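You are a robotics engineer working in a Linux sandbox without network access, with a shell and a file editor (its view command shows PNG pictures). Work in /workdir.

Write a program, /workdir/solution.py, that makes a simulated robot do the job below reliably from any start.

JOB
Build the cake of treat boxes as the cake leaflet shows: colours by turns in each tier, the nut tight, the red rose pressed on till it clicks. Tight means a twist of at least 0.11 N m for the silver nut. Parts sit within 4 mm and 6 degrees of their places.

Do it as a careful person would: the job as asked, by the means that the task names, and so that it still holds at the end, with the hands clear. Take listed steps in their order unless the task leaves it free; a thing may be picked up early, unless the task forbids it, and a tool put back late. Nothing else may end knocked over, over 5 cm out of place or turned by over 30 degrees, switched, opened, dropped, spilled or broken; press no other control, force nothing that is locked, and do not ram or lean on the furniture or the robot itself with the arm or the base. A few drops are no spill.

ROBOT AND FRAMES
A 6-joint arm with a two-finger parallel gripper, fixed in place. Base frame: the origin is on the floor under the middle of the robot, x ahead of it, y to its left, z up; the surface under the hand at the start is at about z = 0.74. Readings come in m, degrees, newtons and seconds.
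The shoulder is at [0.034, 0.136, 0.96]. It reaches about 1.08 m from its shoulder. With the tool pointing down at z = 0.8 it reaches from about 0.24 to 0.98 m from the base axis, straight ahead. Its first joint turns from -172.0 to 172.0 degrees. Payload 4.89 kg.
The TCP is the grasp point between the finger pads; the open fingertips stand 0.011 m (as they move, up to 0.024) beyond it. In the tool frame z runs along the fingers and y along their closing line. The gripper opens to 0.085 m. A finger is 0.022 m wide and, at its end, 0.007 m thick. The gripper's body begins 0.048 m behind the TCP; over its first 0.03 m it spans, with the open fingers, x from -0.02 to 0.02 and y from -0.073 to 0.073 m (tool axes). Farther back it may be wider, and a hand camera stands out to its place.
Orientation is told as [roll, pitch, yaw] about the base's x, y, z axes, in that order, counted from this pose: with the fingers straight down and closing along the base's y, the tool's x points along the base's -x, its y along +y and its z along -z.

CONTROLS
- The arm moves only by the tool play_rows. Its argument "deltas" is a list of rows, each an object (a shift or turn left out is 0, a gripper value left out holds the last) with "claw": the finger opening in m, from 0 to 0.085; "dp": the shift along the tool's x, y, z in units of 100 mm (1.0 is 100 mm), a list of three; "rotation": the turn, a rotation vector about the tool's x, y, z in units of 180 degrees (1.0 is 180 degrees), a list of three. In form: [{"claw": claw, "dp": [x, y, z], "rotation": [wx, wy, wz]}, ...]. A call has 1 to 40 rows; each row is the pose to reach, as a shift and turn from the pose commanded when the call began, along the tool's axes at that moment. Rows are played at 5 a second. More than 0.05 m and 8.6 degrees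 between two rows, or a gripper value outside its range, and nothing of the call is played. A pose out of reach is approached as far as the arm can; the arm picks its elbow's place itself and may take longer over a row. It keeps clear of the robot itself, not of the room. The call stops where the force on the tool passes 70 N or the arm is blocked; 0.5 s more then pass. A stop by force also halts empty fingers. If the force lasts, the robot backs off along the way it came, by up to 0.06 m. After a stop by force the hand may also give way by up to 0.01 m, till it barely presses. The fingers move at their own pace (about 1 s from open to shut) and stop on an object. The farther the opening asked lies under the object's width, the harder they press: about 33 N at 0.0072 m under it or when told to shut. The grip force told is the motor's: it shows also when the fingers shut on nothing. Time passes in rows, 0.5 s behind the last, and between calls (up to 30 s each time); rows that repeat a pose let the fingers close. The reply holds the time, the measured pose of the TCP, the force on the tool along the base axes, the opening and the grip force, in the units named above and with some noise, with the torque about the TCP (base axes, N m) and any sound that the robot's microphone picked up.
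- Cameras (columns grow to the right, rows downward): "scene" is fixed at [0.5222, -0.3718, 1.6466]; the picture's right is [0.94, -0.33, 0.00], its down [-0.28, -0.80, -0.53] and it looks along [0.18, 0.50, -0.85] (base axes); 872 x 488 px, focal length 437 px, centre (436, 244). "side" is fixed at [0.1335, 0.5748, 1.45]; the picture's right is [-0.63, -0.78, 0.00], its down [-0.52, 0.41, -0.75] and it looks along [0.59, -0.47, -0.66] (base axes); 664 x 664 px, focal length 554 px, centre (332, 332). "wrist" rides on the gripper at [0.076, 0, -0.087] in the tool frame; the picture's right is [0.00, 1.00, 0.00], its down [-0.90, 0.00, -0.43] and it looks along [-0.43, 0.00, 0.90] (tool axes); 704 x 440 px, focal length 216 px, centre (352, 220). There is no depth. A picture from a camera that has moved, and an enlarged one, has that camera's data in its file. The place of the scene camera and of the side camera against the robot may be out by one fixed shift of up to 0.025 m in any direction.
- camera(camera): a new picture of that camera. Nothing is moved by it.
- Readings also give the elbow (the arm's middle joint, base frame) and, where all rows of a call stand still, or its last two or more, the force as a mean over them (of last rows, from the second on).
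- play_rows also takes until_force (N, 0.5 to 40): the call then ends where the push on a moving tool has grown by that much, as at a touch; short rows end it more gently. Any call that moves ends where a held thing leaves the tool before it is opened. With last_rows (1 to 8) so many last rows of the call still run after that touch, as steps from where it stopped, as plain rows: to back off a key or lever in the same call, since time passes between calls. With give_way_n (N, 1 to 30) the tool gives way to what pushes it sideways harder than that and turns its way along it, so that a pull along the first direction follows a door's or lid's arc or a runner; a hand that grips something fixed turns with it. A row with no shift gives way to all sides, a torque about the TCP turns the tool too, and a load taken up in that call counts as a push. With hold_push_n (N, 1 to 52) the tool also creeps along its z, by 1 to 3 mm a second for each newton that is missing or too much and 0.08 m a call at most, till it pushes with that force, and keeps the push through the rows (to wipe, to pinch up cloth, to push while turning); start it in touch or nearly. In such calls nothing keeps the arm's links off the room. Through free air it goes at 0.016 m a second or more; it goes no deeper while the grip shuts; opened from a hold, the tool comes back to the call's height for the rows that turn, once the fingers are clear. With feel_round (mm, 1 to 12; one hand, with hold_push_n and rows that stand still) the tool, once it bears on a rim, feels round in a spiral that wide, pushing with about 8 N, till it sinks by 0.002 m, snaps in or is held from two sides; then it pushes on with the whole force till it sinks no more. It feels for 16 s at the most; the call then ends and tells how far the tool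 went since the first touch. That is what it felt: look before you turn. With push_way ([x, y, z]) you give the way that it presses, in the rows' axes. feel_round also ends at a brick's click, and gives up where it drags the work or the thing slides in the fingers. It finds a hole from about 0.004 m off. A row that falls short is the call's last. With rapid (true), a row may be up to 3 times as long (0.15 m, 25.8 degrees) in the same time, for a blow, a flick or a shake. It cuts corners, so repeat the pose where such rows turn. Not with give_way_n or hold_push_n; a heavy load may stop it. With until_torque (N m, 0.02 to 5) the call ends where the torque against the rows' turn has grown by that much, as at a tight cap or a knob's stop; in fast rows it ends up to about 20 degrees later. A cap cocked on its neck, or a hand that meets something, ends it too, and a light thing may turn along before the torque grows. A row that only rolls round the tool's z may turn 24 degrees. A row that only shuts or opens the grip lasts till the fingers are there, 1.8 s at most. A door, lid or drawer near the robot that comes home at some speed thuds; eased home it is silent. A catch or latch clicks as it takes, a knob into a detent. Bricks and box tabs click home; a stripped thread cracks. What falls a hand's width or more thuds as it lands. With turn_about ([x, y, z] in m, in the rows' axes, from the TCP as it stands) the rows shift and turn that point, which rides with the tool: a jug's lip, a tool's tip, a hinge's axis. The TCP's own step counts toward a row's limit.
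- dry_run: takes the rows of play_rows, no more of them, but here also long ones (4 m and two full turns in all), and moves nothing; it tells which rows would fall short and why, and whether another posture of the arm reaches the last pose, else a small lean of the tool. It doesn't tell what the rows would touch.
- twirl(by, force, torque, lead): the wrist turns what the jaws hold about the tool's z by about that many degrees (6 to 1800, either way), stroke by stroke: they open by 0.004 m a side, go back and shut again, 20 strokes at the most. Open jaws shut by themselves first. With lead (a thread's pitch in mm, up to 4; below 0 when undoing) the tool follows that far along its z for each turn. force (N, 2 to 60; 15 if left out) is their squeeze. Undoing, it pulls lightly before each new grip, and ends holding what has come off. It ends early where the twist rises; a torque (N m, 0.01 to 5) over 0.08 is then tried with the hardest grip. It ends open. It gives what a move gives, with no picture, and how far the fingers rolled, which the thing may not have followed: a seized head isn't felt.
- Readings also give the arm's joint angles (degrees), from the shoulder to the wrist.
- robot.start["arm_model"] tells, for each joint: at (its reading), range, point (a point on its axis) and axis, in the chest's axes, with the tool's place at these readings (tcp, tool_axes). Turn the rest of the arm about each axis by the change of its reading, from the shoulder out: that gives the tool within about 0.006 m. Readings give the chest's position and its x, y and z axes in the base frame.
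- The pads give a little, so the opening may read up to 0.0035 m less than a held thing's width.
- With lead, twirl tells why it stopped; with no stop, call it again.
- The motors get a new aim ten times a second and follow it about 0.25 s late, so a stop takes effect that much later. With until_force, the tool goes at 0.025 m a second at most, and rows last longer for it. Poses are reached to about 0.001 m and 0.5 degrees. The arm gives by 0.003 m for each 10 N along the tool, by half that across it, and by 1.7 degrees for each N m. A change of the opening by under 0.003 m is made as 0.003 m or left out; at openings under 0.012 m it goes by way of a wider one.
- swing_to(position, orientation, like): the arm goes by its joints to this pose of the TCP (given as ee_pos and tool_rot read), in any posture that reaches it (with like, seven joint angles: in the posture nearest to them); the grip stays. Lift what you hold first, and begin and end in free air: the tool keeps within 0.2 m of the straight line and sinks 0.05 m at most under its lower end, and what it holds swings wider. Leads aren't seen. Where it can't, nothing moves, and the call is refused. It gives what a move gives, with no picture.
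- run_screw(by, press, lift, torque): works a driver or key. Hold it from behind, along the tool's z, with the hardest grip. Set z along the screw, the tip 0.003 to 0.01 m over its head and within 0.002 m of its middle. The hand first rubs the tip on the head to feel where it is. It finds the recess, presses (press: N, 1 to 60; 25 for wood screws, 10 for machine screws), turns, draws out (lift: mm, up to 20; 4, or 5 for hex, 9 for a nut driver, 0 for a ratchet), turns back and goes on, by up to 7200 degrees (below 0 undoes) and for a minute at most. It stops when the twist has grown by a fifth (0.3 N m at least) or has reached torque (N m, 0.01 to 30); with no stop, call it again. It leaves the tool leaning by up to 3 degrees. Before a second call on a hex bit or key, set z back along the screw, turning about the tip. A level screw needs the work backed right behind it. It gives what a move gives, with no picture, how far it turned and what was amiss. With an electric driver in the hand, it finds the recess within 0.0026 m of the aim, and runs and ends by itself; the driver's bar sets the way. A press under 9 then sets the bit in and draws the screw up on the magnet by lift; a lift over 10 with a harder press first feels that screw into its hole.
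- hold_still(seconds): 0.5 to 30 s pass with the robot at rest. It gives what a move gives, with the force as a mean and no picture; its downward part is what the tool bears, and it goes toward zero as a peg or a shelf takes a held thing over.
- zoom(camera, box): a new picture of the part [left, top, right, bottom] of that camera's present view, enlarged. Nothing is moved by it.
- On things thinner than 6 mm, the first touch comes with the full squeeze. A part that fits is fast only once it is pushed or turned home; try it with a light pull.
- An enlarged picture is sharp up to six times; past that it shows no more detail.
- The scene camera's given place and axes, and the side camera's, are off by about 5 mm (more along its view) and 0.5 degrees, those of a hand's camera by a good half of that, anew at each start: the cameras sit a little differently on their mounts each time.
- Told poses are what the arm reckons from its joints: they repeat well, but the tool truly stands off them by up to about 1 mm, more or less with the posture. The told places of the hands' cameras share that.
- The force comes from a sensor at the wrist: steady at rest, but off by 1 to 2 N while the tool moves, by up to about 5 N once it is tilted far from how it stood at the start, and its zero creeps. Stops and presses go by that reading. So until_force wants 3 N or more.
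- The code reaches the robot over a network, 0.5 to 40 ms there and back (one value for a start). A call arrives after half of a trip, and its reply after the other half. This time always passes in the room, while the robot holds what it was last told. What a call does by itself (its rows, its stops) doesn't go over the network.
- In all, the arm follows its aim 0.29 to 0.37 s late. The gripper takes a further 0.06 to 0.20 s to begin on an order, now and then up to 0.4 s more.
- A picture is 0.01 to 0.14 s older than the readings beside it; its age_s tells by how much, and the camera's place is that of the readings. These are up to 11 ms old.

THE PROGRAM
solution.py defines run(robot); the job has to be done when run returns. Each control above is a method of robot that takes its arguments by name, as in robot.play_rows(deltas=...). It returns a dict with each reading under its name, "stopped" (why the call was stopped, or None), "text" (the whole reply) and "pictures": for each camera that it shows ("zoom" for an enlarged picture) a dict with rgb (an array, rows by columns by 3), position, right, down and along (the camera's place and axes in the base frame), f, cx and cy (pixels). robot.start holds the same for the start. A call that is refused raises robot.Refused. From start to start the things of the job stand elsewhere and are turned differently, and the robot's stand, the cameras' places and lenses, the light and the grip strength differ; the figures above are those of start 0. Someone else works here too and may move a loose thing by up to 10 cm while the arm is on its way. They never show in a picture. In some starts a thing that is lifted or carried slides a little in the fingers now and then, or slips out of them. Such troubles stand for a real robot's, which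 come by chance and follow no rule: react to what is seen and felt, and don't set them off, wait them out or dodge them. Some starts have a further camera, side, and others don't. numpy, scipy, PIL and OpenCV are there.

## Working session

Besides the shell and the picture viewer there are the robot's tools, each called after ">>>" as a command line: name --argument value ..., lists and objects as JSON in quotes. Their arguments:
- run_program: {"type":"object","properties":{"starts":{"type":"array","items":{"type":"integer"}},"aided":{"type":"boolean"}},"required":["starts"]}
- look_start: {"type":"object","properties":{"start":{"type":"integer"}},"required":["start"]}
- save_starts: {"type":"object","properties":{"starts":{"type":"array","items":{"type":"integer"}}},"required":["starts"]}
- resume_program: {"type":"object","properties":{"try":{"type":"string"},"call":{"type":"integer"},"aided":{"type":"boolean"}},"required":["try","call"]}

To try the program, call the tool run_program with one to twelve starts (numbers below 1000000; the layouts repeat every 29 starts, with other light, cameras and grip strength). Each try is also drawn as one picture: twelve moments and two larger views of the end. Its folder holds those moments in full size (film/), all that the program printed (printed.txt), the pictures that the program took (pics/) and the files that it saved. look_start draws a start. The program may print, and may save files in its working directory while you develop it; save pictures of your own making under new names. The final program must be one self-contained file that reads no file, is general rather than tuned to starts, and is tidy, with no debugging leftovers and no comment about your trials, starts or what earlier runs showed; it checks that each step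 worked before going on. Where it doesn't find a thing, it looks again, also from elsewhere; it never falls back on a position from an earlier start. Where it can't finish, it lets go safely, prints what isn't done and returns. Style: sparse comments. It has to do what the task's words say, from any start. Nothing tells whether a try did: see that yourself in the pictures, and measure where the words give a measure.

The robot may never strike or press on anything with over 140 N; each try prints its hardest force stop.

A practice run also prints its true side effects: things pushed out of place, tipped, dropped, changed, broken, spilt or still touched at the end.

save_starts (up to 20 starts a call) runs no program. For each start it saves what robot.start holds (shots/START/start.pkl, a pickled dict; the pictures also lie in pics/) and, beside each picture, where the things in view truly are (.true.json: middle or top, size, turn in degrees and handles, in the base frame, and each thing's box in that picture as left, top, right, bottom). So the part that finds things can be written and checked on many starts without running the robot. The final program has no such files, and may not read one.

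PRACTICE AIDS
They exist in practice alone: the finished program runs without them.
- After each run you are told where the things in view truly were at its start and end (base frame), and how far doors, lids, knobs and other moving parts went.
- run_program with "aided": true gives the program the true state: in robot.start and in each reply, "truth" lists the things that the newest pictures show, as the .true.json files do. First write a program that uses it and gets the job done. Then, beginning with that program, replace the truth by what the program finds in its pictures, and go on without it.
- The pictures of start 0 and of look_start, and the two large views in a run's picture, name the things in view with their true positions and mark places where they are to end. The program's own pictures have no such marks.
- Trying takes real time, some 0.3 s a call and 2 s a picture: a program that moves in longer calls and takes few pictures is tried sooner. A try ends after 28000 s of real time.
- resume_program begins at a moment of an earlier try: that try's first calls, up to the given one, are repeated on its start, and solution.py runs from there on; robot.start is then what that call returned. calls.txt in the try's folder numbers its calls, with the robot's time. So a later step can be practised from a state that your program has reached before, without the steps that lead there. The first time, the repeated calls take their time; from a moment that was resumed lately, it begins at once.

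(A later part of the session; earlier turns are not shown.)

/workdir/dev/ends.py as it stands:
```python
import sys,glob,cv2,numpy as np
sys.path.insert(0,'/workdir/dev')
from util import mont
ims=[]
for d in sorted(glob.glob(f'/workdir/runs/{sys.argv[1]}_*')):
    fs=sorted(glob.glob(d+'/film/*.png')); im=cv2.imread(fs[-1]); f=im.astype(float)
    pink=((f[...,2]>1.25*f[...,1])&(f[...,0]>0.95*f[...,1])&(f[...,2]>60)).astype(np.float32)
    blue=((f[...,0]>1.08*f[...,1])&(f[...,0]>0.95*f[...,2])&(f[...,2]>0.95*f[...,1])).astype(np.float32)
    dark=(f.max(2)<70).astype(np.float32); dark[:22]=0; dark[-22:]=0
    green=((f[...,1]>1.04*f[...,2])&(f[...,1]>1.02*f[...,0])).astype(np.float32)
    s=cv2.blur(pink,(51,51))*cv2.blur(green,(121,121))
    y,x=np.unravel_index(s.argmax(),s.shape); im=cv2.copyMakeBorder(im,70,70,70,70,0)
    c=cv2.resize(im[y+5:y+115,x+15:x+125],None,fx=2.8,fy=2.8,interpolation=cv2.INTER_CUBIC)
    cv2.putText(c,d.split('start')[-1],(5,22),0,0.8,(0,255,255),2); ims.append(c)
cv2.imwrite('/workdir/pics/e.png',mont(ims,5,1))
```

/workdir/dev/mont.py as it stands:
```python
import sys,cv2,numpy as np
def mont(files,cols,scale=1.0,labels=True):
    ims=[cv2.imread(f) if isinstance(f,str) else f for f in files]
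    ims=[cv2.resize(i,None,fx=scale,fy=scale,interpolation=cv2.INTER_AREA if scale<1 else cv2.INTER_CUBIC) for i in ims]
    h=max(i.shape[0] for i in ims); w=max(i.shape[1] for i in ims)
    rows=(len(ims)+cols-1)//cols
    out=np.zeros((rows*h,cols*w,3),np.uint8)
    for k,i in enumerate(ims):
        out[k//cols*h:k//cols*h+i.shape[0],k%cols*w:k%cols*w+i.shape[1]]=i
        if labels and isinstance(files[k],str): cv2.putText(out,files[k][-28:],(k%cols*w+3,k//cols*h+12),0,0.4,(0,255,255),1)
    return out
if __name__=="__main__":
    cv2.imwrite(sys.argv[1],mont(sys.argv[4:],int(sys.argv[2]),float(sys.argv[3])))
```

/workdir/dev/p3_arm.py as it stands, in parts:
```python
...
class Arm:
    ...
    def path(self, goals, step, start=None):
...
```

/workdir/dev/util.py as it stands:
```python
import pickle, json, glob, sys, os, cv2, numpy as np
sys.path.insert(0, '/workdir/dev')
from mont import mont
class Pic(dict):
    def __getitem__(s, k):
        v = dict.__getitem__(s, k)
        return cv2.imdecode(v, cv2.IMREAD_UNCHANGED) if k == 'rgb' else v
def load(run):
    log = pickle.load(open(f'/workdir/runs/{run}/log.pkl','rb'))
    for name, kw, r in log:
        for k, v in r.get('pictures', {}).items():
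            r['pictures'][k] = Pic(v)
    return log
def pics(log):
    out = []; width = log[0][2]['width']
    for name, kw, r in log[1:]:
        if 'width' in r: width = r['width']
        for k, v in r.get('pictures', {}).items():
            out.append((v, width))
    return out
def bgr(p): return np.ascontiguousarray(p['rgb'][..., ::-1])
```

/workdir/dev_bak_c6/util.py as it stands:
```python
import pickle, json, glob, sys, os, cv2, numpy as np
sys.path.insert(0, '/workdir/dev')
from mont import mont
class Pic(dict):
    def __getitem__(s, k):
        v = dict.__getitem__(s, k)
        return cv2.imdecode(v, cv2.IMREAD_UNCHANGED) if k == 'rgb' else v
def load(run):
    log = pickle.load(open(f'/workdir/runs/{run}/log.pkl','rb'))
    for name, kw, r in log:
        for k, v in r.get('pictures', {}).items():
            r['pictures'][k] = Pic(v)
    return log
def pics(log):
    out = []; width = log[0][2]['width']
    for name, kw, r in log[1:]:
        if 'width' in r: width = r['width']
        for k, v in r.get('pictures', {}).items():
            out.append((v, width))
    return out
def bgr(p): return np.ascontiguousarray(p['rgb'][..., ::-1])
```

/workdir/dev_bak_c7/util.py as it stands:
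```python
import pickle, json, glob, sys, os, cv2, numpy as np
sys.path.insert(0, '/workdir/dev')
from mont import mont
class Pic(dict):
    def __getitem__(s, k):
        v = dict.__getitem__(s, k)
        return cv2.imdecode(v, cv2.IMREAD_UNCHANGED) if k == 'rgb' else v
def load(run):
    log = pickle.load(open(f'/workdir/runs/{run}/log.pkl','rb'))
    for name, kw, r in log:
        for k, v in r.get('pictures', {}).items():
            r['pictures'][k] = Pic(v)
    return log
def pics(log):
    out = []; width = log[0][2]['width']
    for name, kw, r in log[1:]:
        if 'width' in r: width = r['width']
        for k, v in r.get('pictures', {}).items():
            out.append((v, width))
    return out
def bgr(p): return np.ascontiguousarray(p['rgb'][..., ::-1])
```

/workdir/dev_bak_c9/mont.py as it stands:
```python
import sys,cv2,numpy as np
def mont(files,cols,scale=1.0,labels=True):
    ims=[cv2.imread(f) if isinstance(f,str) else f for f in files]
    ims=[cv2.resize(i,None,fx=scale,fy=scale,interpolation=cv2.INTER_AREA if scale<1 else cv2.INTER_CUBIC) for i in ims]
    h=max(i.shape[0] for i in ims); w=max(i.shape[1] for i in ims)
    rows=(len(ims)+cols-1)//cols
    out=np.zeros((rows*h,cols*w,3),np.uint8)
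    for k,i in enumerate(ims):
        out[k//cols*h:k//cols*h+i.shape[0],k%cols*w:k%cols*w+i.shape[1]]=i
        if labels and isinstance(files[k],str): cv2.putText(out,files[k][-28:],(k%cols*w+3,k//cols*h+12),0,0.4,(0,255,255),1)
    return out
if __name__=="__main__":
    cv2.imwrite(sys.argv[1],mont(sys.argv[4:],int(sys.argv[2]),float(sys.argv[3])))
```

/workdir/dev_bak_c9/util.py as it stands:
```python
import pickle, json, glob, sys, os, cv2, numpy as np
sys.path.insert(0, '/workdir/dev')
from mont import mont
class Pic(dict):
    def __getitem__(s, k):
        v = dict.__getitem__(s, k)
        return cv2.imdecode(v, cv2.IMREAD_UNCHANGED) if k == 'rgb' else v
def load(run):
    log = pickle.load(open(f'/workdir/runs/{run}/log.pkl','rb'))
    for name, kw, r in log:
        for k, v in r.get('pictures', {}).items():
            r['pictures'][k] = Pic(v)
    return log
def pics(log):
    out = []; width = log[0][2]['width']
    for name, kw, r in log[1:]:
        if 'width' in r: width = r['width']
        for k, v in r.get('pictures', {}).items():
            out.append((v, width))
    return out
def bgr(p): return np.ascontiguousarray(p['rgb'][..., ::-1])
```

View /workdir/pics/m.png

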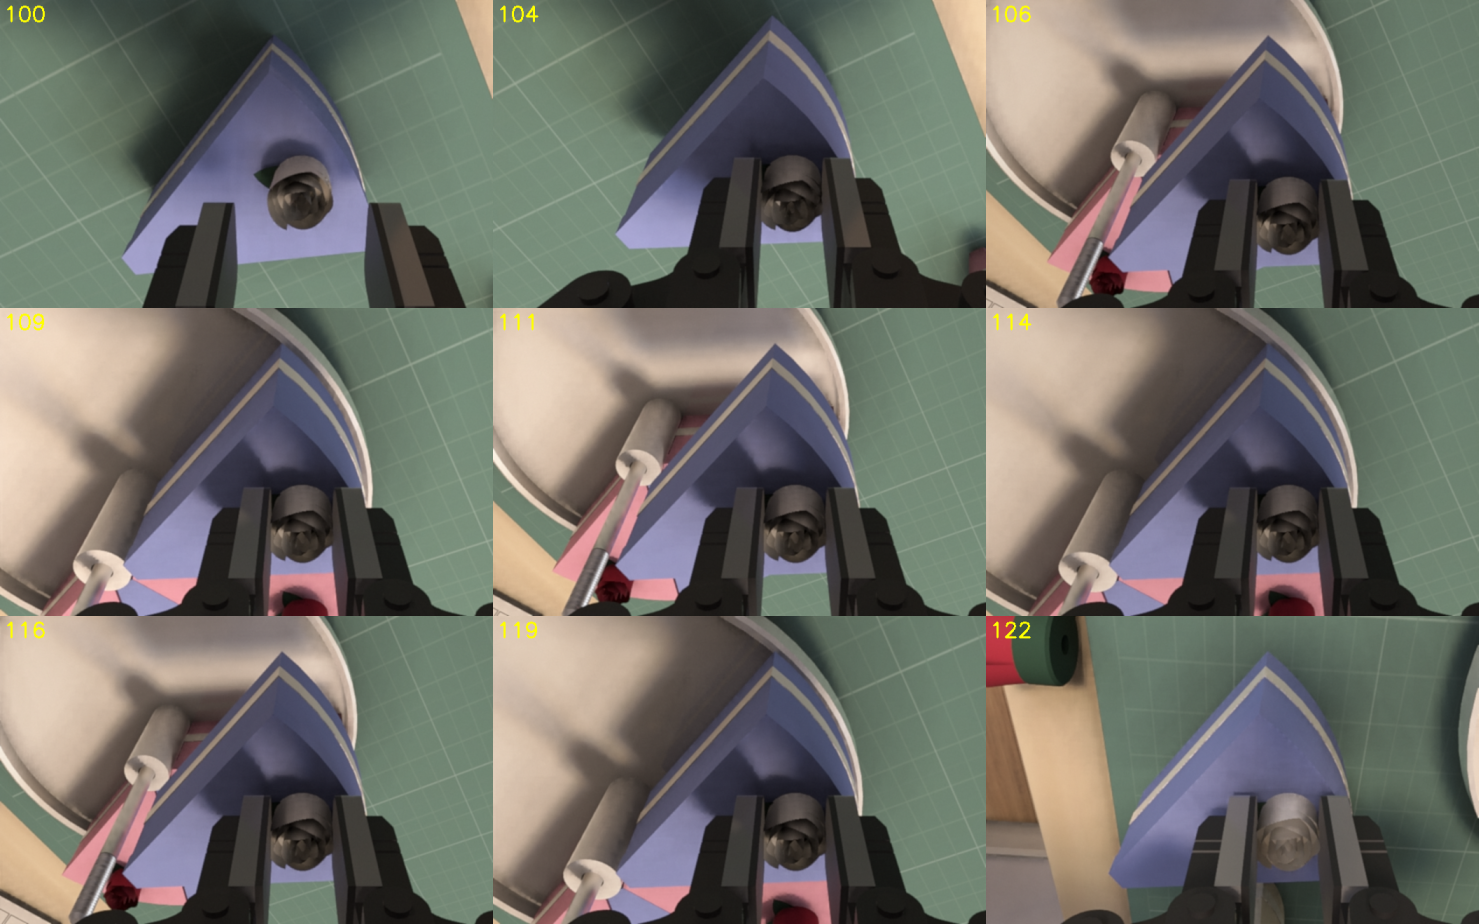

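>>> run_program --starts '[99,100,101,102,103,104,105,106,107,108,109,110]'

```text
start 99: the program ran to its end; ended at 866 s after 386 calls; force stops 0; side effects: none; picture: runs/060_start99/film.png
truly, at the start (base frame, m): cake column middle [0.446, 0.307, 0.771], turned -4.0 degrees; small cake plate middle [0.704, -0.102, 0.775], turned -90.0 degrees; large blue wedge box middle [0.728, 0.243, 0.777], turned -173.0 degrees; large pink wedge box middle [0.624, 0.241, 0.777], turned 171.0 degrees; large blue wedge box middle [0.52, 0.243, 0.777], turned -177.0 degrees; large pink wedge box middle [0.728, 0.334, 0.777], turned 176.0 degrees; large blue wedge box middle [0.624, 0.336, 0.777], turned -170.0 degrees; large pink wedge box middle [0.461, 0.397, 0.777], turned -75.0 degrees; large blue wedge box middle [0.763, 0.435, 0.777], turned 64.0 degrees; large pink wedge box middle [0.624, 0.427, 0.777], turned -177.0 degrees; small green wedge box middle [0.59, -0.084, 0.772], turned -173.0 degrees; small cream wedge box middle [0.634, -0.215, 0.772], turned -71.0 degrees; small green wedge box middle [0.681, -0.281, 0.772], turned -90.0 degrees; small cream wedge box middle [0.505, -0.085, 0.772], turned 176.0 degrees; small green wedge box middle [0.519, -0.155, 0.772], turned -85.0 degrees; small cream wedge box middle [0.522, -0.247, 0.772], turned 9.0 degrees
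truly, at the end (base frame, m): cake column middle [0.647, 0.08, 0.797], turned -29.0 degrees; small cake plate middle [0.647, 0.081, 0.844], turned -70.0 degrees; large blue wedge box middle [0.647, 0.126, 0.803], turned 90.0 degrees; large pink wedge box middle [0.68, 0.113, 0.803], turned 45.0 degrees; large blue wedge box middle [0.601, 0.08, 0.803], turned -180.0 degrees; large pink wedge box middle [0.614, 0.113, 0.803], turned 134.0 degrees; large blue wedge box middle [0.647, 0.033, 0.803], turned -91.0 degrees; large pink wedge box middle [0.615, 0.047, 0.803], turned -135.0 degrees; large blue wedge box middle [0.693, 0.079, 0.803], turned 0.0 degrees; large pink wedge box middle [0.679, 0.047, 0.803], turned -45.0 degrees; small green wedge box middle [0.674, 0.095, 0.844], turned 30.0 degrees; small cream wedge box middle [0.62, 0.065, 0.844], turned -150.0 degrees; small green wedge box middle [0.647, 0.049, 0.844], turned -90.0 degrees; small cream wedge box middle [0.648, 0.111, 0.844], turned 90.0 degrees; small green wedge box middle [0.62, 0.096, 0.844], turned 150.0 degrees; small cream wedge box middle [0.673, 0.064, 0.844], turned -29.0 degrees
The nut is tight at 0.19 N m.
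The cake is built.

start 100: the program ran to its end; ended at 989 s after 425 calls; force stops 0; side effects: none; picture: runs/060_start100/film.png
truly, at the start (base frame, m): cake column middle [0.563, 0.319, 0.749], turned 88.0 degrees; small cake plate middle [0.897, -0.244, 0.775], turned 111.0 degrees; large blue wedge box middle [0.878, 0.193, 0.777], turned -173.0 degrees; large pink wedge box middle [0.774, 0.191, 0.777], turned 171.0 degrees; large blue wedge box middle [0.61, 0.19, 0.777], turned -48.0 degrees; large pink wedge box middle [0.904, 0.284, 0.777], turned -1.0 degrees; large blue wedge box middle [0.774, 0.285, 0.777], turned -170.0 degrees; large pink wedge box middle [0.663, 0.308, 0.777], turned 35.0 degrees; large blue wedge box middle [0.878, 0.375, 0.777], turned 171.0 degrees; large pink wedge box middle [0.774, 0.376, 0.777], turned -177.0 degrees; small green wedge box middle [0.74, -0.135, 0.772], turned -173.0 degrees; small cream wedge box middle [0.74, -0.224, 0.772], turned 171.0 degrees; small green wedge box middle [0.74, -0.311, 0.772], turned -177.0 degrees; small cream wedge box middle [0.669, -0.166, 0.772], turned 2.0 degrees; small green wedge box middle [0.571, -0.221, 0.769], turned -147.0 degrees; small cream wedge box middle [0.677, -0.326, 0.772], turned 176.0 degrees
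truly, at the end (base frame, m): cake column middle [0.797, 0.03, 0.797], turned 52.0 degrees; small cake plate middle [0.797, 0.03, 0.844], turned 132.0 degrees; large blue wedge box middle [0.797, 0.076, 0.803], turned 90.0 degrees; large pink wedge box middle [0.829, 0.062, 0.803], turned 45.0 degrees; large blue wedge box middle [0.751, 0.03, 0.803], turned 180.0 degrees; large pink wedge box middle [0.765, -0.002, 0.803], turned -135.0 degrees; large blue wedge box middle [0.796, -0.015, 0.803], turned -90.0 degrees; large pink wedge box middle [0.765, 0.062, 0.803], turned 135.0 degrees; large blue wedge box middle [0.842, 0.03, 0.803], turned 0.0 degrees; large pink wedge box middle [0.829, -0.002, 0.803], turned -46.0 degrees; small green wedge box middle [0.823, 0.045, 0.844], turned 30.0 degrees; small cream wedge box middle [0.771, 0.015, 0.844], turned -150.0 degrees; small green wedge box middle [0.77, 0.045, 0.844], turned 150.0 degrees; small cream wedge box middle [0.797, 0.061, 0.844], turned 90.0 degrees; small green wedge box middle [0.796, -0.001, 0.844], turned -90.0 degrees; small cream wedge box middle [0.823, 0.015, 0.844], turned -31.0 degrees
The nut is tight at 0.19 N m.
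The cake is built.

start 101: the program ran to its end; ended at 953 s after 414 calls; force stops 0; side effects: none; picture: runs/060_start101/film.png
truly, at the start (base frame, m): cake column middle [0.595, 0.246, 0.771], turned -43.0 degrees; small cake plate middle [0.889, -0.134, 0.775], turned -119.0 degrees; large blue wedge box middle [0.878, 0.243, 0.777], turned -173.0 degrees; large pink wedge box middle [0.774, 0.241, 0.777], turned 171.0 degrees; large blue wedge box middle [0.67, 0.242, 0.777], turned -177.0 degrees; large pink wedge box middle [0.878, 0.333, 0.777], turned 176.0 degrees; large blue wedge box middle [0.774, 0.335, 0.777], turned -170.0 degrees; large pink wedge box middle [0.67, 0.329, 0.777], turned -100.0 degrees; large blue wedge box middle [0.878, 0.425, 0.777], turned 171.0 degrees; large pink wedge box middle [0.764, 0.444, 0.777], turned -63.0 degrees; small green wedge box middle [0.74, -0.085, 0.772], turned -173.0 degrees; small cream wedge box middle [0.74, -0.174, 0.772], turned 171.0 degrees; small green wedge box middle [0.77, -0.279, 0.772], turned 38.0 degrees; small cream wedge box middle [0.623, -0.045, 0.772], turned 51.0 degrees; small green wedge box middle [0.599, -0.205, 0.772], turned -16.0 degrees; small cream wedge box middle [0.601, -0.287, 0.772], turned 106.0 degrees
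truly, at the end (base frame, m): cake column middle [0.797, 0.08, 0.797], turned -52.0 degrees; small cake plate middle [0.797, 0.08, 0.844], turned -102.0 degrees; large blue wedge box middle [0.796, 0.126, 0.803], turned 90.0 degrees; large pink wedge box middle [0.829, 0.113, 0.803], turned 45.0 degrees; large blue wedge box middle [0.751, 0.08, 0.803], turned 180.0 degrees; large pink wedge box middle [0.765, 0.048, 0.803], turned -135.0 degrees; large blue wedge box middle [0.798, 0.035, 0.803], turned -90.0 degrees; large pink wedge box middle [0.765, 0.113, 0.803], turned 134.0 degrees; large blue wedge box middle [0.844, 0.081, 0.803], turned 1.0 degrees; large pink wedge box middle [0.83, 0.048, 0.803], turned -45.0 degrees; small green wedge box middle [0.824, 0.096, 0.844], turned 30.0 degrees; small cream wedge box middle [0.771, 0.065, 0.844], turned -150.0 degrees; small green wedge box middle [0.797, 0.05, 0.844], turned -90.0 degrees; small cream wedge box middle [0.797, 0.111, 0.844], turned 89.0 degrees; small green wedge box middle [0.771, 0.095, 0.844], turned 150.0 degrees; small cream wedge box middle [0.824, 0.065, 0.844], turned -30.0 degrees
The nut is tight at 0.17 N m.
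The cake is built.

start 102: the program ran to its end; ended at 891 s after 388 calls; force stops 0; side effects: none; picture: runs/060_start102/film.png
truly, at the start (base frame, m): cake column middle [0.491, 0.084, 0.771], turned 109.0 degrees; small cake plate middle [0.761, -0.222, 0.775], turned 131.0 degrees; large blue wedge box middle [0.778, 0.143, 0.777], turned -173.0 degrees; large pink wedge box middle [0.674, 0.141, 0.777], turned 171.0 degrees; large blue wedge box middle [0.558, 0.183, 0.777], turned -167.0 degrees; large pink wedge box middle [0.807, 0.236, 0.777], turned 14.0 degrees; large blue wedge box middle [0.674, 0.235, 0.777], turned -170.0 degrees; large pink wedge box middle [0.557, 0.308, 0.777], turned -94.0 degrees; large blue wedge box middle [0.778, 0.325, 0.777], turned 171.0 degrees; large pink wedge box middle [0.674, 0.326, 0.777], turned -177.0 degrees; small green wedge box middle [0.606, -0.177, 0.772], turned -107.0 degrees; small cream wedge box middle [0.64, -0.274, 0.772], turned 171.0 degrees; small green wedge box middle [0.681, -0.348, 0.772], turned 81.0 degrees; small cream wedge box middle [0.49, -0.182, 0.772], turned -115.0 degrees; small green wedge box middle [0.473, -0.314, 0.768], turned 20.0 degrees; small cream wedge box middle [0.564, -0.372, 0.772], turned -47.0 degrees
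truly, at the end (base frame, m): cake column middle [0.697, -0.02, 0.797], turned 124.0 degrees; small cake plate middle [0.697, -0.021, 0.844], turned 141.0 degrees; large blue wedge box middle [0.697, 0.025, 0.803], turned 90.0 degrees; large pink wedge box middle [0.729, 0.012, 0.803], turned 45.0 degrees; large blue wedge box middle [0.651, -0.02, 0.803], turned 180.0 degrees; large pink wedge box middle [0.665, -0.053, 0.803], turned -135.0 degrees; large blue wedge box middle [0.697, -0.066, 0.803], turned -90.0 degrees; large pink wedge box middle [0.665, 0.013, 0.803], turned 135.0 degrees; large blue wedge box middle [0.743, -0.021, 0.803], turned 1.0 degrees; large pink wedge box middle [0.729, -0.053, 0.803], turned -45.0 degrees; small green wedge box middle [0.723, -0.006, 0.844], turned 30.0 degrees; small cream wedge box middle [0.669, -0.036, 0.844], turned -149.0 degrees; small green wedge box middle [0.67, -0.006, 0.844], turned 150.0 degrees; small cream wedge box middle [0.697, 0.01, 0.844], turned 89.0 degrees; small green wedge box middle [0.697, -0.052, 0.844], turned -90.0 degrees; small cream wedge box middle [0.723, -0.036, 0.844], turned -30.0 degrees
The nut is tight at 0.22 N m.
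The cake is built.

start 103: the program ran to its end; ended at 866 s after 380 calls; force stops 0; side effects: none; picture: runs/060_start103/film.png
truly, at the start (base frame, m): cake column middle [0.544, 0.142, 0.771], turned -90.0 degrees; small cake plate middle [0.784, -0.146, 0.775], turned 7.0 degrees; large blue wedge box middle [0.824, 0.249, 0.777], turned 168.0 degrees; large pink wedge box middle [0.674, 0.241, 0.777], turned 171.0 degrees; large blue wedge box middle [0.527, 0.218, 0.777], turned -30.0 degrees; large pink wedge box middle [0.778, 0.333, 0.777], turned 176.0 degrees; large blue wedge box middle [0.674, 0.335, 0.777], turned -170.0 degrees; large pink wedge box middle [0.57, 0.335, 0.777], turned -173.0 degrees; large blue wedge box middle [0.789, 0.435, 0.777], turned -11.0 degrees; large pink wedge box middle [0.59, 0.419, 0.777], turned 5.0 degrees; small green wedge box middle [0.581, -0.075, 0.772], turned -27.0 degrees; small cream wedge box middle [0.608, -0.172, 0.772], turned 160.0 degrees; small green wedge box middle [0.666, -0.268, 0.772], turned -168.0 degrees; small cream wedge box middle [0.487, -0.02, 0.772], turned 51.0 degrees; small green wedge box middle [0.508, -0.119, 0.772], turned 77.0 degrees; small cream wedge box middle [0.555, -0.261, 0.772], turned -173.0 degrees
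truly, at the end (base frame, m): cake column middle [0.697, 0.08, 0.797], turned -159.0 degrees; small cake plate middle [0.697, 0.08, 0.844], turned 18.0 degrees; large blue wedge box middle [0.697, 0.127, 0.803], turned 90.0 degrees; large pink wedge box middle [0.73, 0.114, 0.803], turned 45.0 degrees; large blue wedge box middle [0.651, 0.081, 0.803], turned 180.0 degrees; large pink wedge box middle [0.665, 0.048, 0.803], turned -135.0 degrees; large blue wedge box middle [0.697, 0.035, 0.803], turned -90.0 degrees; large pink wedge box middle [0.664, 0.112, 0.803], turned 134.0 degrees; large blue wedge box middle [0.743, 0.081, 0.803], turned 0.0 degrees; large pink wedge box middle [0.729, 0.048, 0.803], turned -45.0 degrees; small green wedge box middle [0.723, 0.096, 0.844], turned 29.0 degrees; small cream wedge box middle [0.669, 0.065, 0.844], turned -150.0 degrees; small green wedge box middle [0.697, 0.049, 0.844], turned -90.0 degrees; small cream wedge box middle [0.697, 0.111, 0.844], turned 90.0 degrees; small green wedge box middle [0.669, 0.095, 0.844], turned 149.0 degrees; small cream wedge box middle [0.724, 0.065, 0.844], turned -30.0 degrees
The nut is tight at 0.18 N m.
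The cake is built.

start 104: the program ran to its end; ended at 880 s after 379 calls; force stops 0; side effects: none; picture: runs/060_start104/film.png
truly, at the start (base frame, m): cake column middle [0.494, 0.403, 0.771], turned 153.0 degrees; small cake plate middle [0.785, -0.082, 0.775], turned -176.0 degrees; large blue wedge box middle [0.798, 0.278, 0.777], turned 33.0 degrees; large pink wedge box middle [0.674, 0.291, 0.777], turned 171.0 degrees; large blue wedge box middle [0.541, 0.282, 0.777], turned 153.0 degrees; large pink wedge box middle [0.778, 0.384, 0.777], turned 176.0 degrees; large blue wedge box middle [0.674, 0.386, 0.777], turned -170.0 degrees; large pink wedge box middle [0.57, 0.385, 0.777], turned -173.0 degrees; large blue wedge box middle [0.783, 0.491, 0.777], turned -31.0 degrees; large pink wedge box middle [0.674, 0.477, 0.777], turned -177.0 degrees; small green wedge box middle [0.646, -0.03, 0.772], turned 120.0 degrees; small cream wedge box middle [0.677, -0.109, 0.772], turned 21.0 degrees; small green wedge box middle [0.675, -0.223, 0.772], turned -49.0 degrees; small cream wedge box middle [0.555, -0.035, 0.772], turned 176.0 degrees; small green wedge box middle [0.475, -0.084, 0.769], turned -112.0 degrees; small cream wedge box middle [0.517, -0.195, 0.772], turned -56.0 degrees
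truly, at the end (base frame, m): cake column middle [0.697, 0.13, 0.797], turned 130.0 degrees; small cake plate middle [0.697, 0.13, 0.844], turned -160.0 degrees; large blue wedge box middle [0.697, 0.176, 0.803], turned 90.0 degrees; large pink wedge box middle [0.73, 0.163, 0.803], turned 45.0 degrees; large blue wedge box middle [0.65, 0.13, 0.803], turned -180.0 degrees; large pink wedge box middle [0.664, 0.098, 0.803], turned -135.0 degrees; large blue wedge box middle [0.696, 0.085, 0.803], turned -90.0 degrees; large pink wedge box middle [0.664, 0.162, 0.803], turned 135.0 degrees; large blue wedge box middle [0.743, 0.13, 0.803], turned 0.0 degrees; large pink wedge box middle [0.729, 0.098, 0.803], turned -45.0 degrees; small green wedge box middle [0.724, 0.146, 0.844], turned 29.0 degrees; small cream wedge box middle [0.67, 0.114, 0.844], turned -151.0 degrees; small green wedge box middle [0.67, 0.145, 0.844], turned 150.0 degrees; small cream wedge box middle [0.697, 0.16, 0.844], turned 90.0 degrees; small green wedge box middle [0.697, 0.099, 0.844], turned -91.0 degrees; small cream wedge box middle [0.724, 0.114, 0.844], turned -31.0 degrees
The nut is tight at 0.20 N m.
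The cake is built.

start 105: the program ran to its end; ended at 880 s after 391 calls; force stops 0; side effects: none; picture: runs/060_start105/film.png
truly, at the start (base frame, m): cake column middle [0.495, 0.151, 0.771], turned 74.0 degrees; small cake plate middle [0.79, -0.201, 0.775], turned 71.0 degrees; large blue wedge box middle [0.778, 0.243, 0.777], turned -173.0 degrees; large pink wedge box middle [0.674, 0.241, 0.777], turned 171.0 degrees; large blue wedge box middle [0.546, 0.253, 0.777], turned -23.0 degrees; large pink wedge box middle [0.778, 0.333, 0.777], turned 176.0 degrees; large blue wedge box middle [0.674, 0.335, 0.777], turned -170.0 degrees; large pink wedge box middle [0.555, 0.377, 0.777], turned -128.0 degrees; large blue wedge box middle [0.778, 0.425, 0.777], turned 171.0 degrees; large pink wedge box middle [0.681, 0.424, 0.777], turned -95.0 degrees; small green wedge box middle [0.64, -0.085, 0.772], turned -173.0 degrees; small cream wedge box middle [0.64, -0.174, 0.772], turned 171.0 degrees; small green wedge box middle [0.64, -0.261, 0.772], turned -177.0 degrees; small cream wedge box middle [0.518, -0.07, 0.772], turned -4.0 degrees; small green wedge box middle [0.513, -0.174, 0.772], turned -58.0 degrees; small cream wedge box middle [0.497, -0.258, 0.772], turned -126.0 degrees
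truly, at the end (base frame, m): cake column middle [0.697, 0.079, 0.797], turned 69.0 degrees; small cake plate middle [0.697, 0.08, 0.844], turned 86.0 degrees; large blue wedge box middle [0.698, 0.126, 0.803], turned 89.0 degrees; large pink wedge box middle [0.73, 0.112, 0.803], turned 45.0 degrees; large blue wedge box middle [0.697, 0.033, 0.803], turned -90.0 degrees; large pink wedge box middle [0.665, 0.113, 0.803], turned 135.0 degrees; large blue wedge box middle [0.65, 0.08, 0.803], turned 180.0 degrees; large pink wedge box middle [0.664, 0.047, 0.803], turned -135.0 degrees; large blue wedge box middle [0.743, 0.079, 0.803], turned 1.0 degrees; large pink wedge box middle [0.73, 0.046, 0.803], turned -46.0 degrees; small green wedge box middle [0.724, 0.096, 0.844], turned 30.0 degrees; small cream wedge box middle [0.671, 0.065, 0.844], turned -150.0 degrees; small green wedge box middle [0.696, 0.049, 0.844], turned -91.0 degrees; small cream wedge box middle [0.697, 0.11, 0.844], turned 90.0 degrees; small green wedge box middle [0.67, 0.096, 0.844], turned 150.0 degrees; small cream wedge box middle [0.723, 0.064, 0.844], turned -31.0 degrees
The nut is tight at 0.22 N m.
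The cake is built.

start 106: the program ran to its end; ended at 840 s after 379 calls; force stops 0; side effects: none; picture: runs/060_start106/film.png
truly, at the start (base frame, m): cake column middle [0.49, 0.231, 0.771], turned 172.0 degrees; small cake plate middle [0.722, -0.137, 0.775], turned 101.0 degrees; large blue wedge box middle [0.728, 0.293, 0.777], turned -173.0 degrees; large pink wedge box middle [0.624, 0.291, 0.777], turned 171.0 degrees; large blue wedge box middle [0.458, 0.332, 0.777], turned -34.0 degrees; large pink wedge box middle [0.728, 0.383, 0.777], turned 176.0 degrees; large blue wedge box middle [0.624, 0.385, 0.777], turned -170.0 degrees; large pink wedge box middle [0.471, 0.447, 0.777], turned -145.0 degrees; large blue wedge box middle [0.776, 0.479, 0.777], turned -133.0 degrees; large pink wedge box middle [0.624, 0.476, 0.777], turned -177.0 degrees; small green wedge box middle [0.639, -0.007, 0.772], turned 157.0 degrees; small cream wedge box middle [0.59, -0.124, 0.772], turned 171.0 degrees; small green wedge box middle [0.613, -0.215, 0.772], turned -168.0 degrees; small cream wedge box middle [0.541, -0.036, 0.772], turned 51.0 degrees; small green wedge box middle [0.448, -0.104, 0.772], turned 112.0 degrees; small cream wedge box middle [0.466, -0.192, 0.772], turned -133.0 degrees
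truly, at the end (base frame, m): cake column middle [0.647, 0.13, 0.797], turned 156.0 degrees; small cake plate middle [0.647, 0.129, 0.844], turned 117.0 degrees; large blue wedge box middle [0.648, 0.176, 0.803], turned 90.0 degrees; large pink wedge box middle [0.68, 0.162, 0.803], turned 45.0 degrees; large blue wedge box middle [0.601, 0.131, 0.803], turned 180.0 degrees; large pink wedge box middle [0.615, 0.163, 0.803], turned 135.0 degrees; large blue wedge box middle [0.646, 0.084, 0.803], turned -90.0 degrees; large pink wedge box middle [0.614, 0.097, 0.803], turned -135.0 degrees; large blue wedge box middle [0.692, 0.129, 0.803], turned 1.0 degrees; large pink wedge box middle [0.679, 0.097, 0.803], turned -45.0 degrees; small green wedge box middle [0.674, 0.145, 0.844], turned 30.0 degrees; small cream wedge box middle [0.62, 0.114, 0.844], turned -150.0 degrees; small green wedge box middle [0.647, 0.098, 0.844], turned -90.0 degrees; small cream wedge box middle [0.648, 0.16, 0.844], turned 90.0 degrees; small green wedge box middle [0.621, 0.145, 0.844], turned 150.0 degrees; small cream wedge box middle [0.673, 0.114, 0.844], turned -30.0 degrees
The nut is tight at 0.17 N m.
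The cake is built.

start 107: the program ran to its end; ended at 1128 s after 478 calls; force stops 0; side effects: none; picture: runs/060_start107/film.png
truly, at the start (base frame, m): cake column middle [0.529, 0.104, 0.771], turned -159.0 degrees; small cake plate middle [0.799, -0.149, 0.775], turned 101.0 degrees; large blue wedge box middle [0.887, 0.182, 0.757], turned 74.0 degrees; large pink wedge box middle [0.676, 0.174, 0.777], turned -90.0 degrees; large blue wedge box middle [0.539, 0.19, 0.777], turned 73.0 degrees; large pink wedge box middle [0.778, 0.284, 0.777], turned 176.0 degrees; large blue wedge box middle [0.674, 0.286, 0.777], turned -170.0 degrees; large pink wedge box middle [0.525, 0.314, 0.777], turned 31.0 degrees; large blue wedge box middle [0.778, 0.375, 0.777], turned 171.0 degrees; large pink wedge box middle [0.674, 0.377, 0.777], turned -177.0 degrees; small green wedge box middle [0.603, -0.125, 0.772], turned 98.0 degrees; small cream wedge box middle [0.684, -0.226, 0.772], turned 65.0 degrees; small green wedge box middle [0.688, -0.296, 0.772], turned 108.0 degrees; small cream wedge box middle [0.509, -0.14, 0.772], turned -72.0 degrees; small green wedge box middle [0.515, -0.232, 0.772], turned -159.0 degrees; small cream wedge box middle [0.533, -0.32, 0.772], turned 92.0 degrees
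truly, at the end (base frame, m): cake column middle [0.697, 0.03, 0.797], turned -167.0 degrees; small cake plate middle [0.696, 0.03, 0.844], turned 116.0 degrees; large blue wedge box middle [0.743, 0.031, 0.803], turned 0.0 degrees; large pink wedge box middle [0.729, -0.002, 0.803], turned -46.0 degrees; large blue wedge box middle [0.697, 0.077, 0.803], turned 90.0 degrees; large pink wedge box middle [0.729, 0.063, 0.803], turned 45.0 degrees; large blue wedge box middle [0.652, 0.031, 0.803], turned 180.0 degrees; large pink wedge box middle [0.665, 0.063, 0.803], turned 135.0 degrees; large blue wedge box middle [0.697, -0.016, 0.803], turned -91.0 degrees; large pink wedge box middle [0.664, -0.002, 0.803], turned -136.0 degrees; small green wedge box middle [0.724, 0.047, 0.844], turned 29.0 degrees; small cream wedge box middle [0.696, 0.061, 0.844], turned 90.0 degrees; small green wedge box middle [0.697, -0.001, 0.844], turned -91.0 degrees; small cream wedge box middle [0.67, 0.015, 0.844], turned -151.0 degrees; small green wedge box middle [0.669, 0.045, 0.844], turned 150.0 degrees; small cream wedge box middle [0.723, 0.015, 0.844], turned -31.0 degrees
Trying again: the arm was stopped: stopped in row 5: the held thing left the tool; the commanded pose is now the measured one.
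The nut is tight at 0.22 N m.
The cake is built.

start 108: the program ran to its end; ended at 930 s after 398 calls; force stops 0; side effects: none; picture: runs/060_start108/film.png
truly, at the start (base frame, m): cake column middle [0.463, 0.131, 0.771], turned -32.0 degrees; small cake plate middle [0.695, -0.246, 0.775], turned -174.0 degrees; large blue wedge box middle [0.746, 0.196, 0.777], turned -85.0 degrees; large pink wedge box middle [0.624, 0.191, 0.777], turned 171.0 degrees; large blue wedge box middle [0.52, 0.192, 0.777], turned -177.0 degrees; large pink wedge box middle [0.728, 0.283, 0.777], turned 176.0 degrees; large blue wedge box middle [0.624, 0.285, 0.777], turned -170.0 degrees; large pink wedge box middle [0.484, 0.314, 0.777], turned -61.0 degrees; large blue wedge box middle [0.783, 0.392, 0.777], turned -148.0 degrees; large pink wedge box middle [0.624, 0.376, 0.777], turned -177.0 degrees; small green wedge box middle [0.59, -0.135, 0.772], turned -173.0 degrees; small cream wedge box middle [0.531, -0.206, 0.772], turned -104.0 degrees; small green wedge box middle [0.59, -0.311, 0.772], turned -177.0 degrees; small cream wedge box middle [0.453, -0.093, 0.772], turned 171.0 degrees; small green wedge box middle [0.446, -0.205, 0.772], turned 105.0 degrees; small cream wedge box middle [0.454, -0.293, 0.772], turned 168.0 degrees
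truly, at the end (base frame, m): cake column middle [0.647, 0.03, 0.797], turned -26.0 degrees; small cake plate middle [0.647, 0.03, 0.844], turned -153.0 degrees; large blue wedge box middle [0.648, 0.076, 0.803], turned 90.0 degrees; large pink wedge box middle [0.68, 0.063, 0.803], turned 45.0 degrees; large blue wedge box middle [0.601, 0.03, 0.803], turned 180.0 degrees; large pink wedge box middle [0.615, -0.002, 0.803], turned -136.0 degrees; large blue wedge box middle [0.647, -0.016, 0.803], turned -91.0 degrees; large pink wedge box middle [0.615, 0.063, 0.803], turned 134.0 degrees; large blue wedge box middle [0.693, 0.03, 0.803], turned 0.0 degrees; large pink wedge box middle [0.68, -0.002, 0.803], turned -45.0 degrees; small green wedge box middle [0.674, 0.045, 0.844], turned 29.0 degrees; small cream wedge box middle [0.621, 0.015, 0.844], turned -151.0 degrees; small green wedge box middle [0.647, 0.0, 0.844], turned -91.0 degrees; small cream wedge box middle [0.647, 0.061, 0.844], turned 90.0 degrees; small green wedge box middle [0.62, 0.046, 0.844], turned 150.0 degrees; small cream wedge box middle [0.674, 0.014, 0.844], turned -30.0 degrees
The nut is tight at 0.20 N m.
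The cake is built.

start 109: the program ran to its end; ended at 1027 s after 439 calls; force stops 0; side effects: none; picture: runs/060_start109/film.png
truly, at the start (base frame, m): cake column middle [0.438, 0.297, 0.771], turned -85.0 degrees; small cake plate middle [0.704, -0.052, 0.775], turned -90.0 degrees; large blue wedge box middle [0.728, 0.293, 0.777], turned -173.0 degrees; large pink wedge box middle [0.624, 0.291, 0.777], turned 171.0 degrees; large blue wedge box middle [0.52, 0.292, 0.777], turned -177.0 degrees; large pink wedge box middle [0.728, 0.383, 0.777], turned 176.0 degrees; large blue wedge box middle [0.624, 0.385, 0.777], turned -170.0 degrees; large pink wedge box middle [0.472, 0.431, 0.777], turned 33.0 degrees; large blue wedge box middle [0.728, 0.475, 0.777], turned 171.0 degrees; large pink wedge box middle [0.607, 0.477, 0.777], turned 166.0 degrees; small green wedge box middle [0.562, -0.049, 0.772], turned -68.0 degrees; small cream wedge box middle [0.59, -0.124, 0.772], turned 171.0 degrees; small green wedge box middle [0.619, -0.245, 0.772], turned 75.0 degrees; small cream wedge box middle [0.415, -0.09, 0.766], turned 46.0 degrees; small green wedge box middle [0.515, -0.138, 0.772], turned 55.0 degrees; small cream wedge box middle [0.509, -0.226, 0.772], turned 11.0 degrees
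truly, at the end (base frame, m): cake column middle [0.647, 0.13, 0.797], turned -105.0 degrees; small cake plate middle [0.647, 0.13, 0.844], turned -73.0 degrees; large blue wedge box middle [0.646, 0.177, 0.803], turned 90.0 degrees; large pink wedge box middle [0.68, 0.164, 0.803], turned 45.0 degrees; large blue wedge box middle [0.602, 0.13, 0.803], turned 180.0 degrees; large pink wedge box middle [0.614, 0.163, 0.803], turned 134.0 degrees; large blue wedge box middle [0.648, 0.084, 0.803], turned -90.0 degrees; large pink wedge box middle [0.615, 0.098, 0.803], turned -135.0 degrees; large blue wedge box middle [0.693, 0.131, 0.803], turned -1.0 degrees; large pink wedge box middle [0.68, 0.098, 0.803], turned -45.0 degrees; small green wedge box middle [0.674, 0.146, 0.844], turned 30.0 degrees; small cream wedge box middle [0.646, 0.162, 0.844], turned 90.0 degrees; small green wedge box middle [0.647, 0.099, 0.844], turned -91.0 degrees; small cream wedge box middle [0.673, 0.114, 0.844], turned -30.0 degrees; small green wedge box middle [0.619, 0.146, 0.844], turned 149.0 degrees; small cream wedge box middle [0.619, 0.114, 0.844], turned -151.0 degrees
Trying again: the arm was stopped: stopped in row 5: the held thing left the tool; the commanded pose is now the measured one.
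Trying again: the large blue box does not come along.
The nut is tight at 0.19 N m.
The cake is built.

start 110: the program ran to its end; ended at 873 s after 388 calls; force stops 0; side effects: none; picture: runs/060_start110/film.png
truly, at the start (base frame, m): cake column middle [0.586, 0.26, 0.771], turned -92.0 degrees; small cake plate middle [0.754, -0.152, 0.775], turned -90.0 degrees; large blue wedge box middle [0.778, 0.193, 0.777], turned -173.0 degrees; large pink wedge box middle [0.674, 0.191, 0.777], turned 171.0 degrees; large blue wedge box middle [0.51, 0.208, 0.777], turned -14.0 degrees; large pink wedge box middle [0.778, 0.283, 0.777], turned 176.0 degrees; large blue wedge box middle [0.674, 0.285, 0.777], turned -170.0 degrees; large pink wedge box middle [0.527, 0.358, 0.777], turned -86.0 degrees; large blue wedge box middle [0.778, 0.375, 0.777], turned 171.0 degrees; large pink wedge box middle [0.674, 0.376, 0.777], turned -177.0 degrees; small green wedge box middle [0.64, -0.135, 0.772], turned -173.0 degrees; small cream wedge box middle [0.64, -0.224, 0.772], turned 171.0 degrees; small green wedge box middle [0.712, -0.305, 0.772], turned 65.0 degrees; small cream wedge box middle [0.558, -0.089, 0.772], turned -131.0 degrees; small green wedge box middle [0.485, -0.267, 0.772], turned 30.0 degrees; small cream wedge box middle [0.615, -0.306, 0.772], turned 118.0 degrees
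truly, at the end (base frame, m): cake column middle [0.697, 0.03, 0.797], turned -110.0 degrees; small cake plate middle [0.697, 0.03, 0.844], turned -76.0 degrees; large blue wedge box middle [0.697, 0.076, 0.803], turned 89.0 degrees; large pink wedge box middle [0.729, 0.062, 0.803], turned 45.0 degrees; large blue wedge box middle [0.651, 0.03, 0.803], turned 180.0 degrees; large pink wedge box middle [0.664, 0.063, 0.803], turned 135.0 degrees; large blue wedge box middle [0.697, -0.016, 0.803], turned -90.0 degrees; large pink wedge box middle [0.665, -0.002, 0.803], turned -136.0 degrees; large blue wedge box middle [0.743, 0.03, 0.803], turned 0.0 degrees; large pink wedge box middle [0.73, -0.002, 0.803], turned -46.0 degrees; small green wedge box middle [0.723, 0.046, 0.844], turned 29.0 degrees; small cream wedge box middle [0.67, 0.015, 0.844], turned -150.0 degrees; small green wedge box middle [0.67, 0.046, 0.844], turned 150.0 degrees; small cream wedge box middle [0.697, 0.061, 0.844], turned 89.0 degrees; small green wedge box middle [0.697, -0.001, 0.844], turned -91.0 degrees; small cream wedge box middle [0.723, 0.014, 0.844], turned -32.0 degrees
The nut is tight at 0.23 N m.
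The cake is built.
```

```bash
cd /workdir && sed -i 's/mont(ims,5,1)/mont(ims,6,0.8)/' dev/ends.py && python3 dev/ends.py 060; for s in 107 109; do echo $s; grep -n "hold_still" runs/060_start$s/calls.txt | tr '\n' ';'; done; md5sum solution.py dev/final_v3.py runs/060_start110/solution.py
```

```text
107
55:55 138.7 s hold_still;109
53:53 128.5 s hold_still;196:196 386.0 s hold_still;ab5cfe634f826cfdb2c8f152b076df8b  solution.py
ab5cfe634f826cfdb2c8f152b076df8b  dev/final_v3.py
ab5cfe634f826cfdb2c8f152b076df8b  runs/060_start110/solution.py
```

View /workdir/pics/e.png

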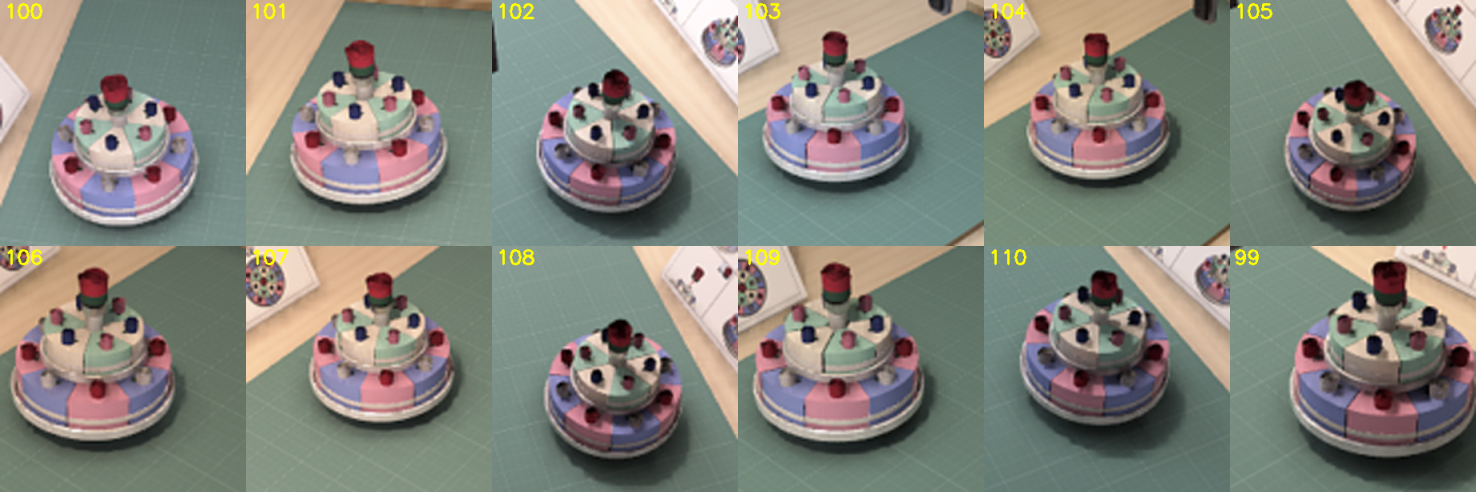

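```bash
cd /workdir && python3 - <<'E'
import sys,glob,cv2
sys.path.insert(0,'dev')
from util import mont
ims=[]
for run,at in (('060_start107',55),('060_start109',53),('060_start109',196)):
    fs=[f for f in sorted(glob.glob(f'runs/{run}/pics/*.png')) if not f.split('/')[-1].startswith('000') and ('zoom' in f or 'wrist' in f)]
    pc=[int(l.split()[0]) for l in open(f'runs/{run}/calls.txt') if l.split()[3] in('zoom','camera')]
    print(len(fs),len(pc)); m=dict(zip(pc[::-1],fs[::-1]))
    before=[c for c in pc if c<at][-2:]; after=[c for c in pc if c>at][2:4]
    for c in before+after:
        im=cv2.imread(m[c]); cv2.putText(im,f'{run[-3:]}:{c}',(5,35),0,1.2,(0,255,255),3); ims.append(im)
cv2.imwrite('pics/m.png',mont(ims,4,0.5))
E
```

```text
158 158
145 145
145 145
```

View /workdir/pics/m.png

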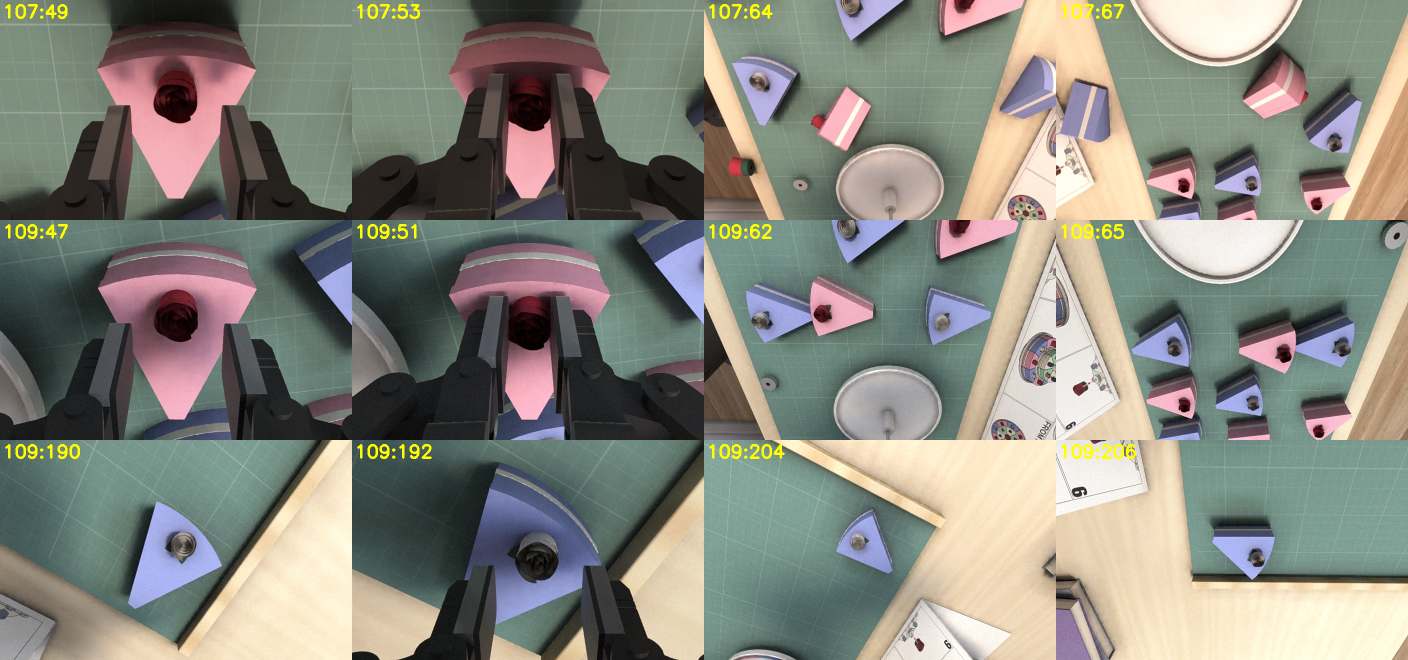

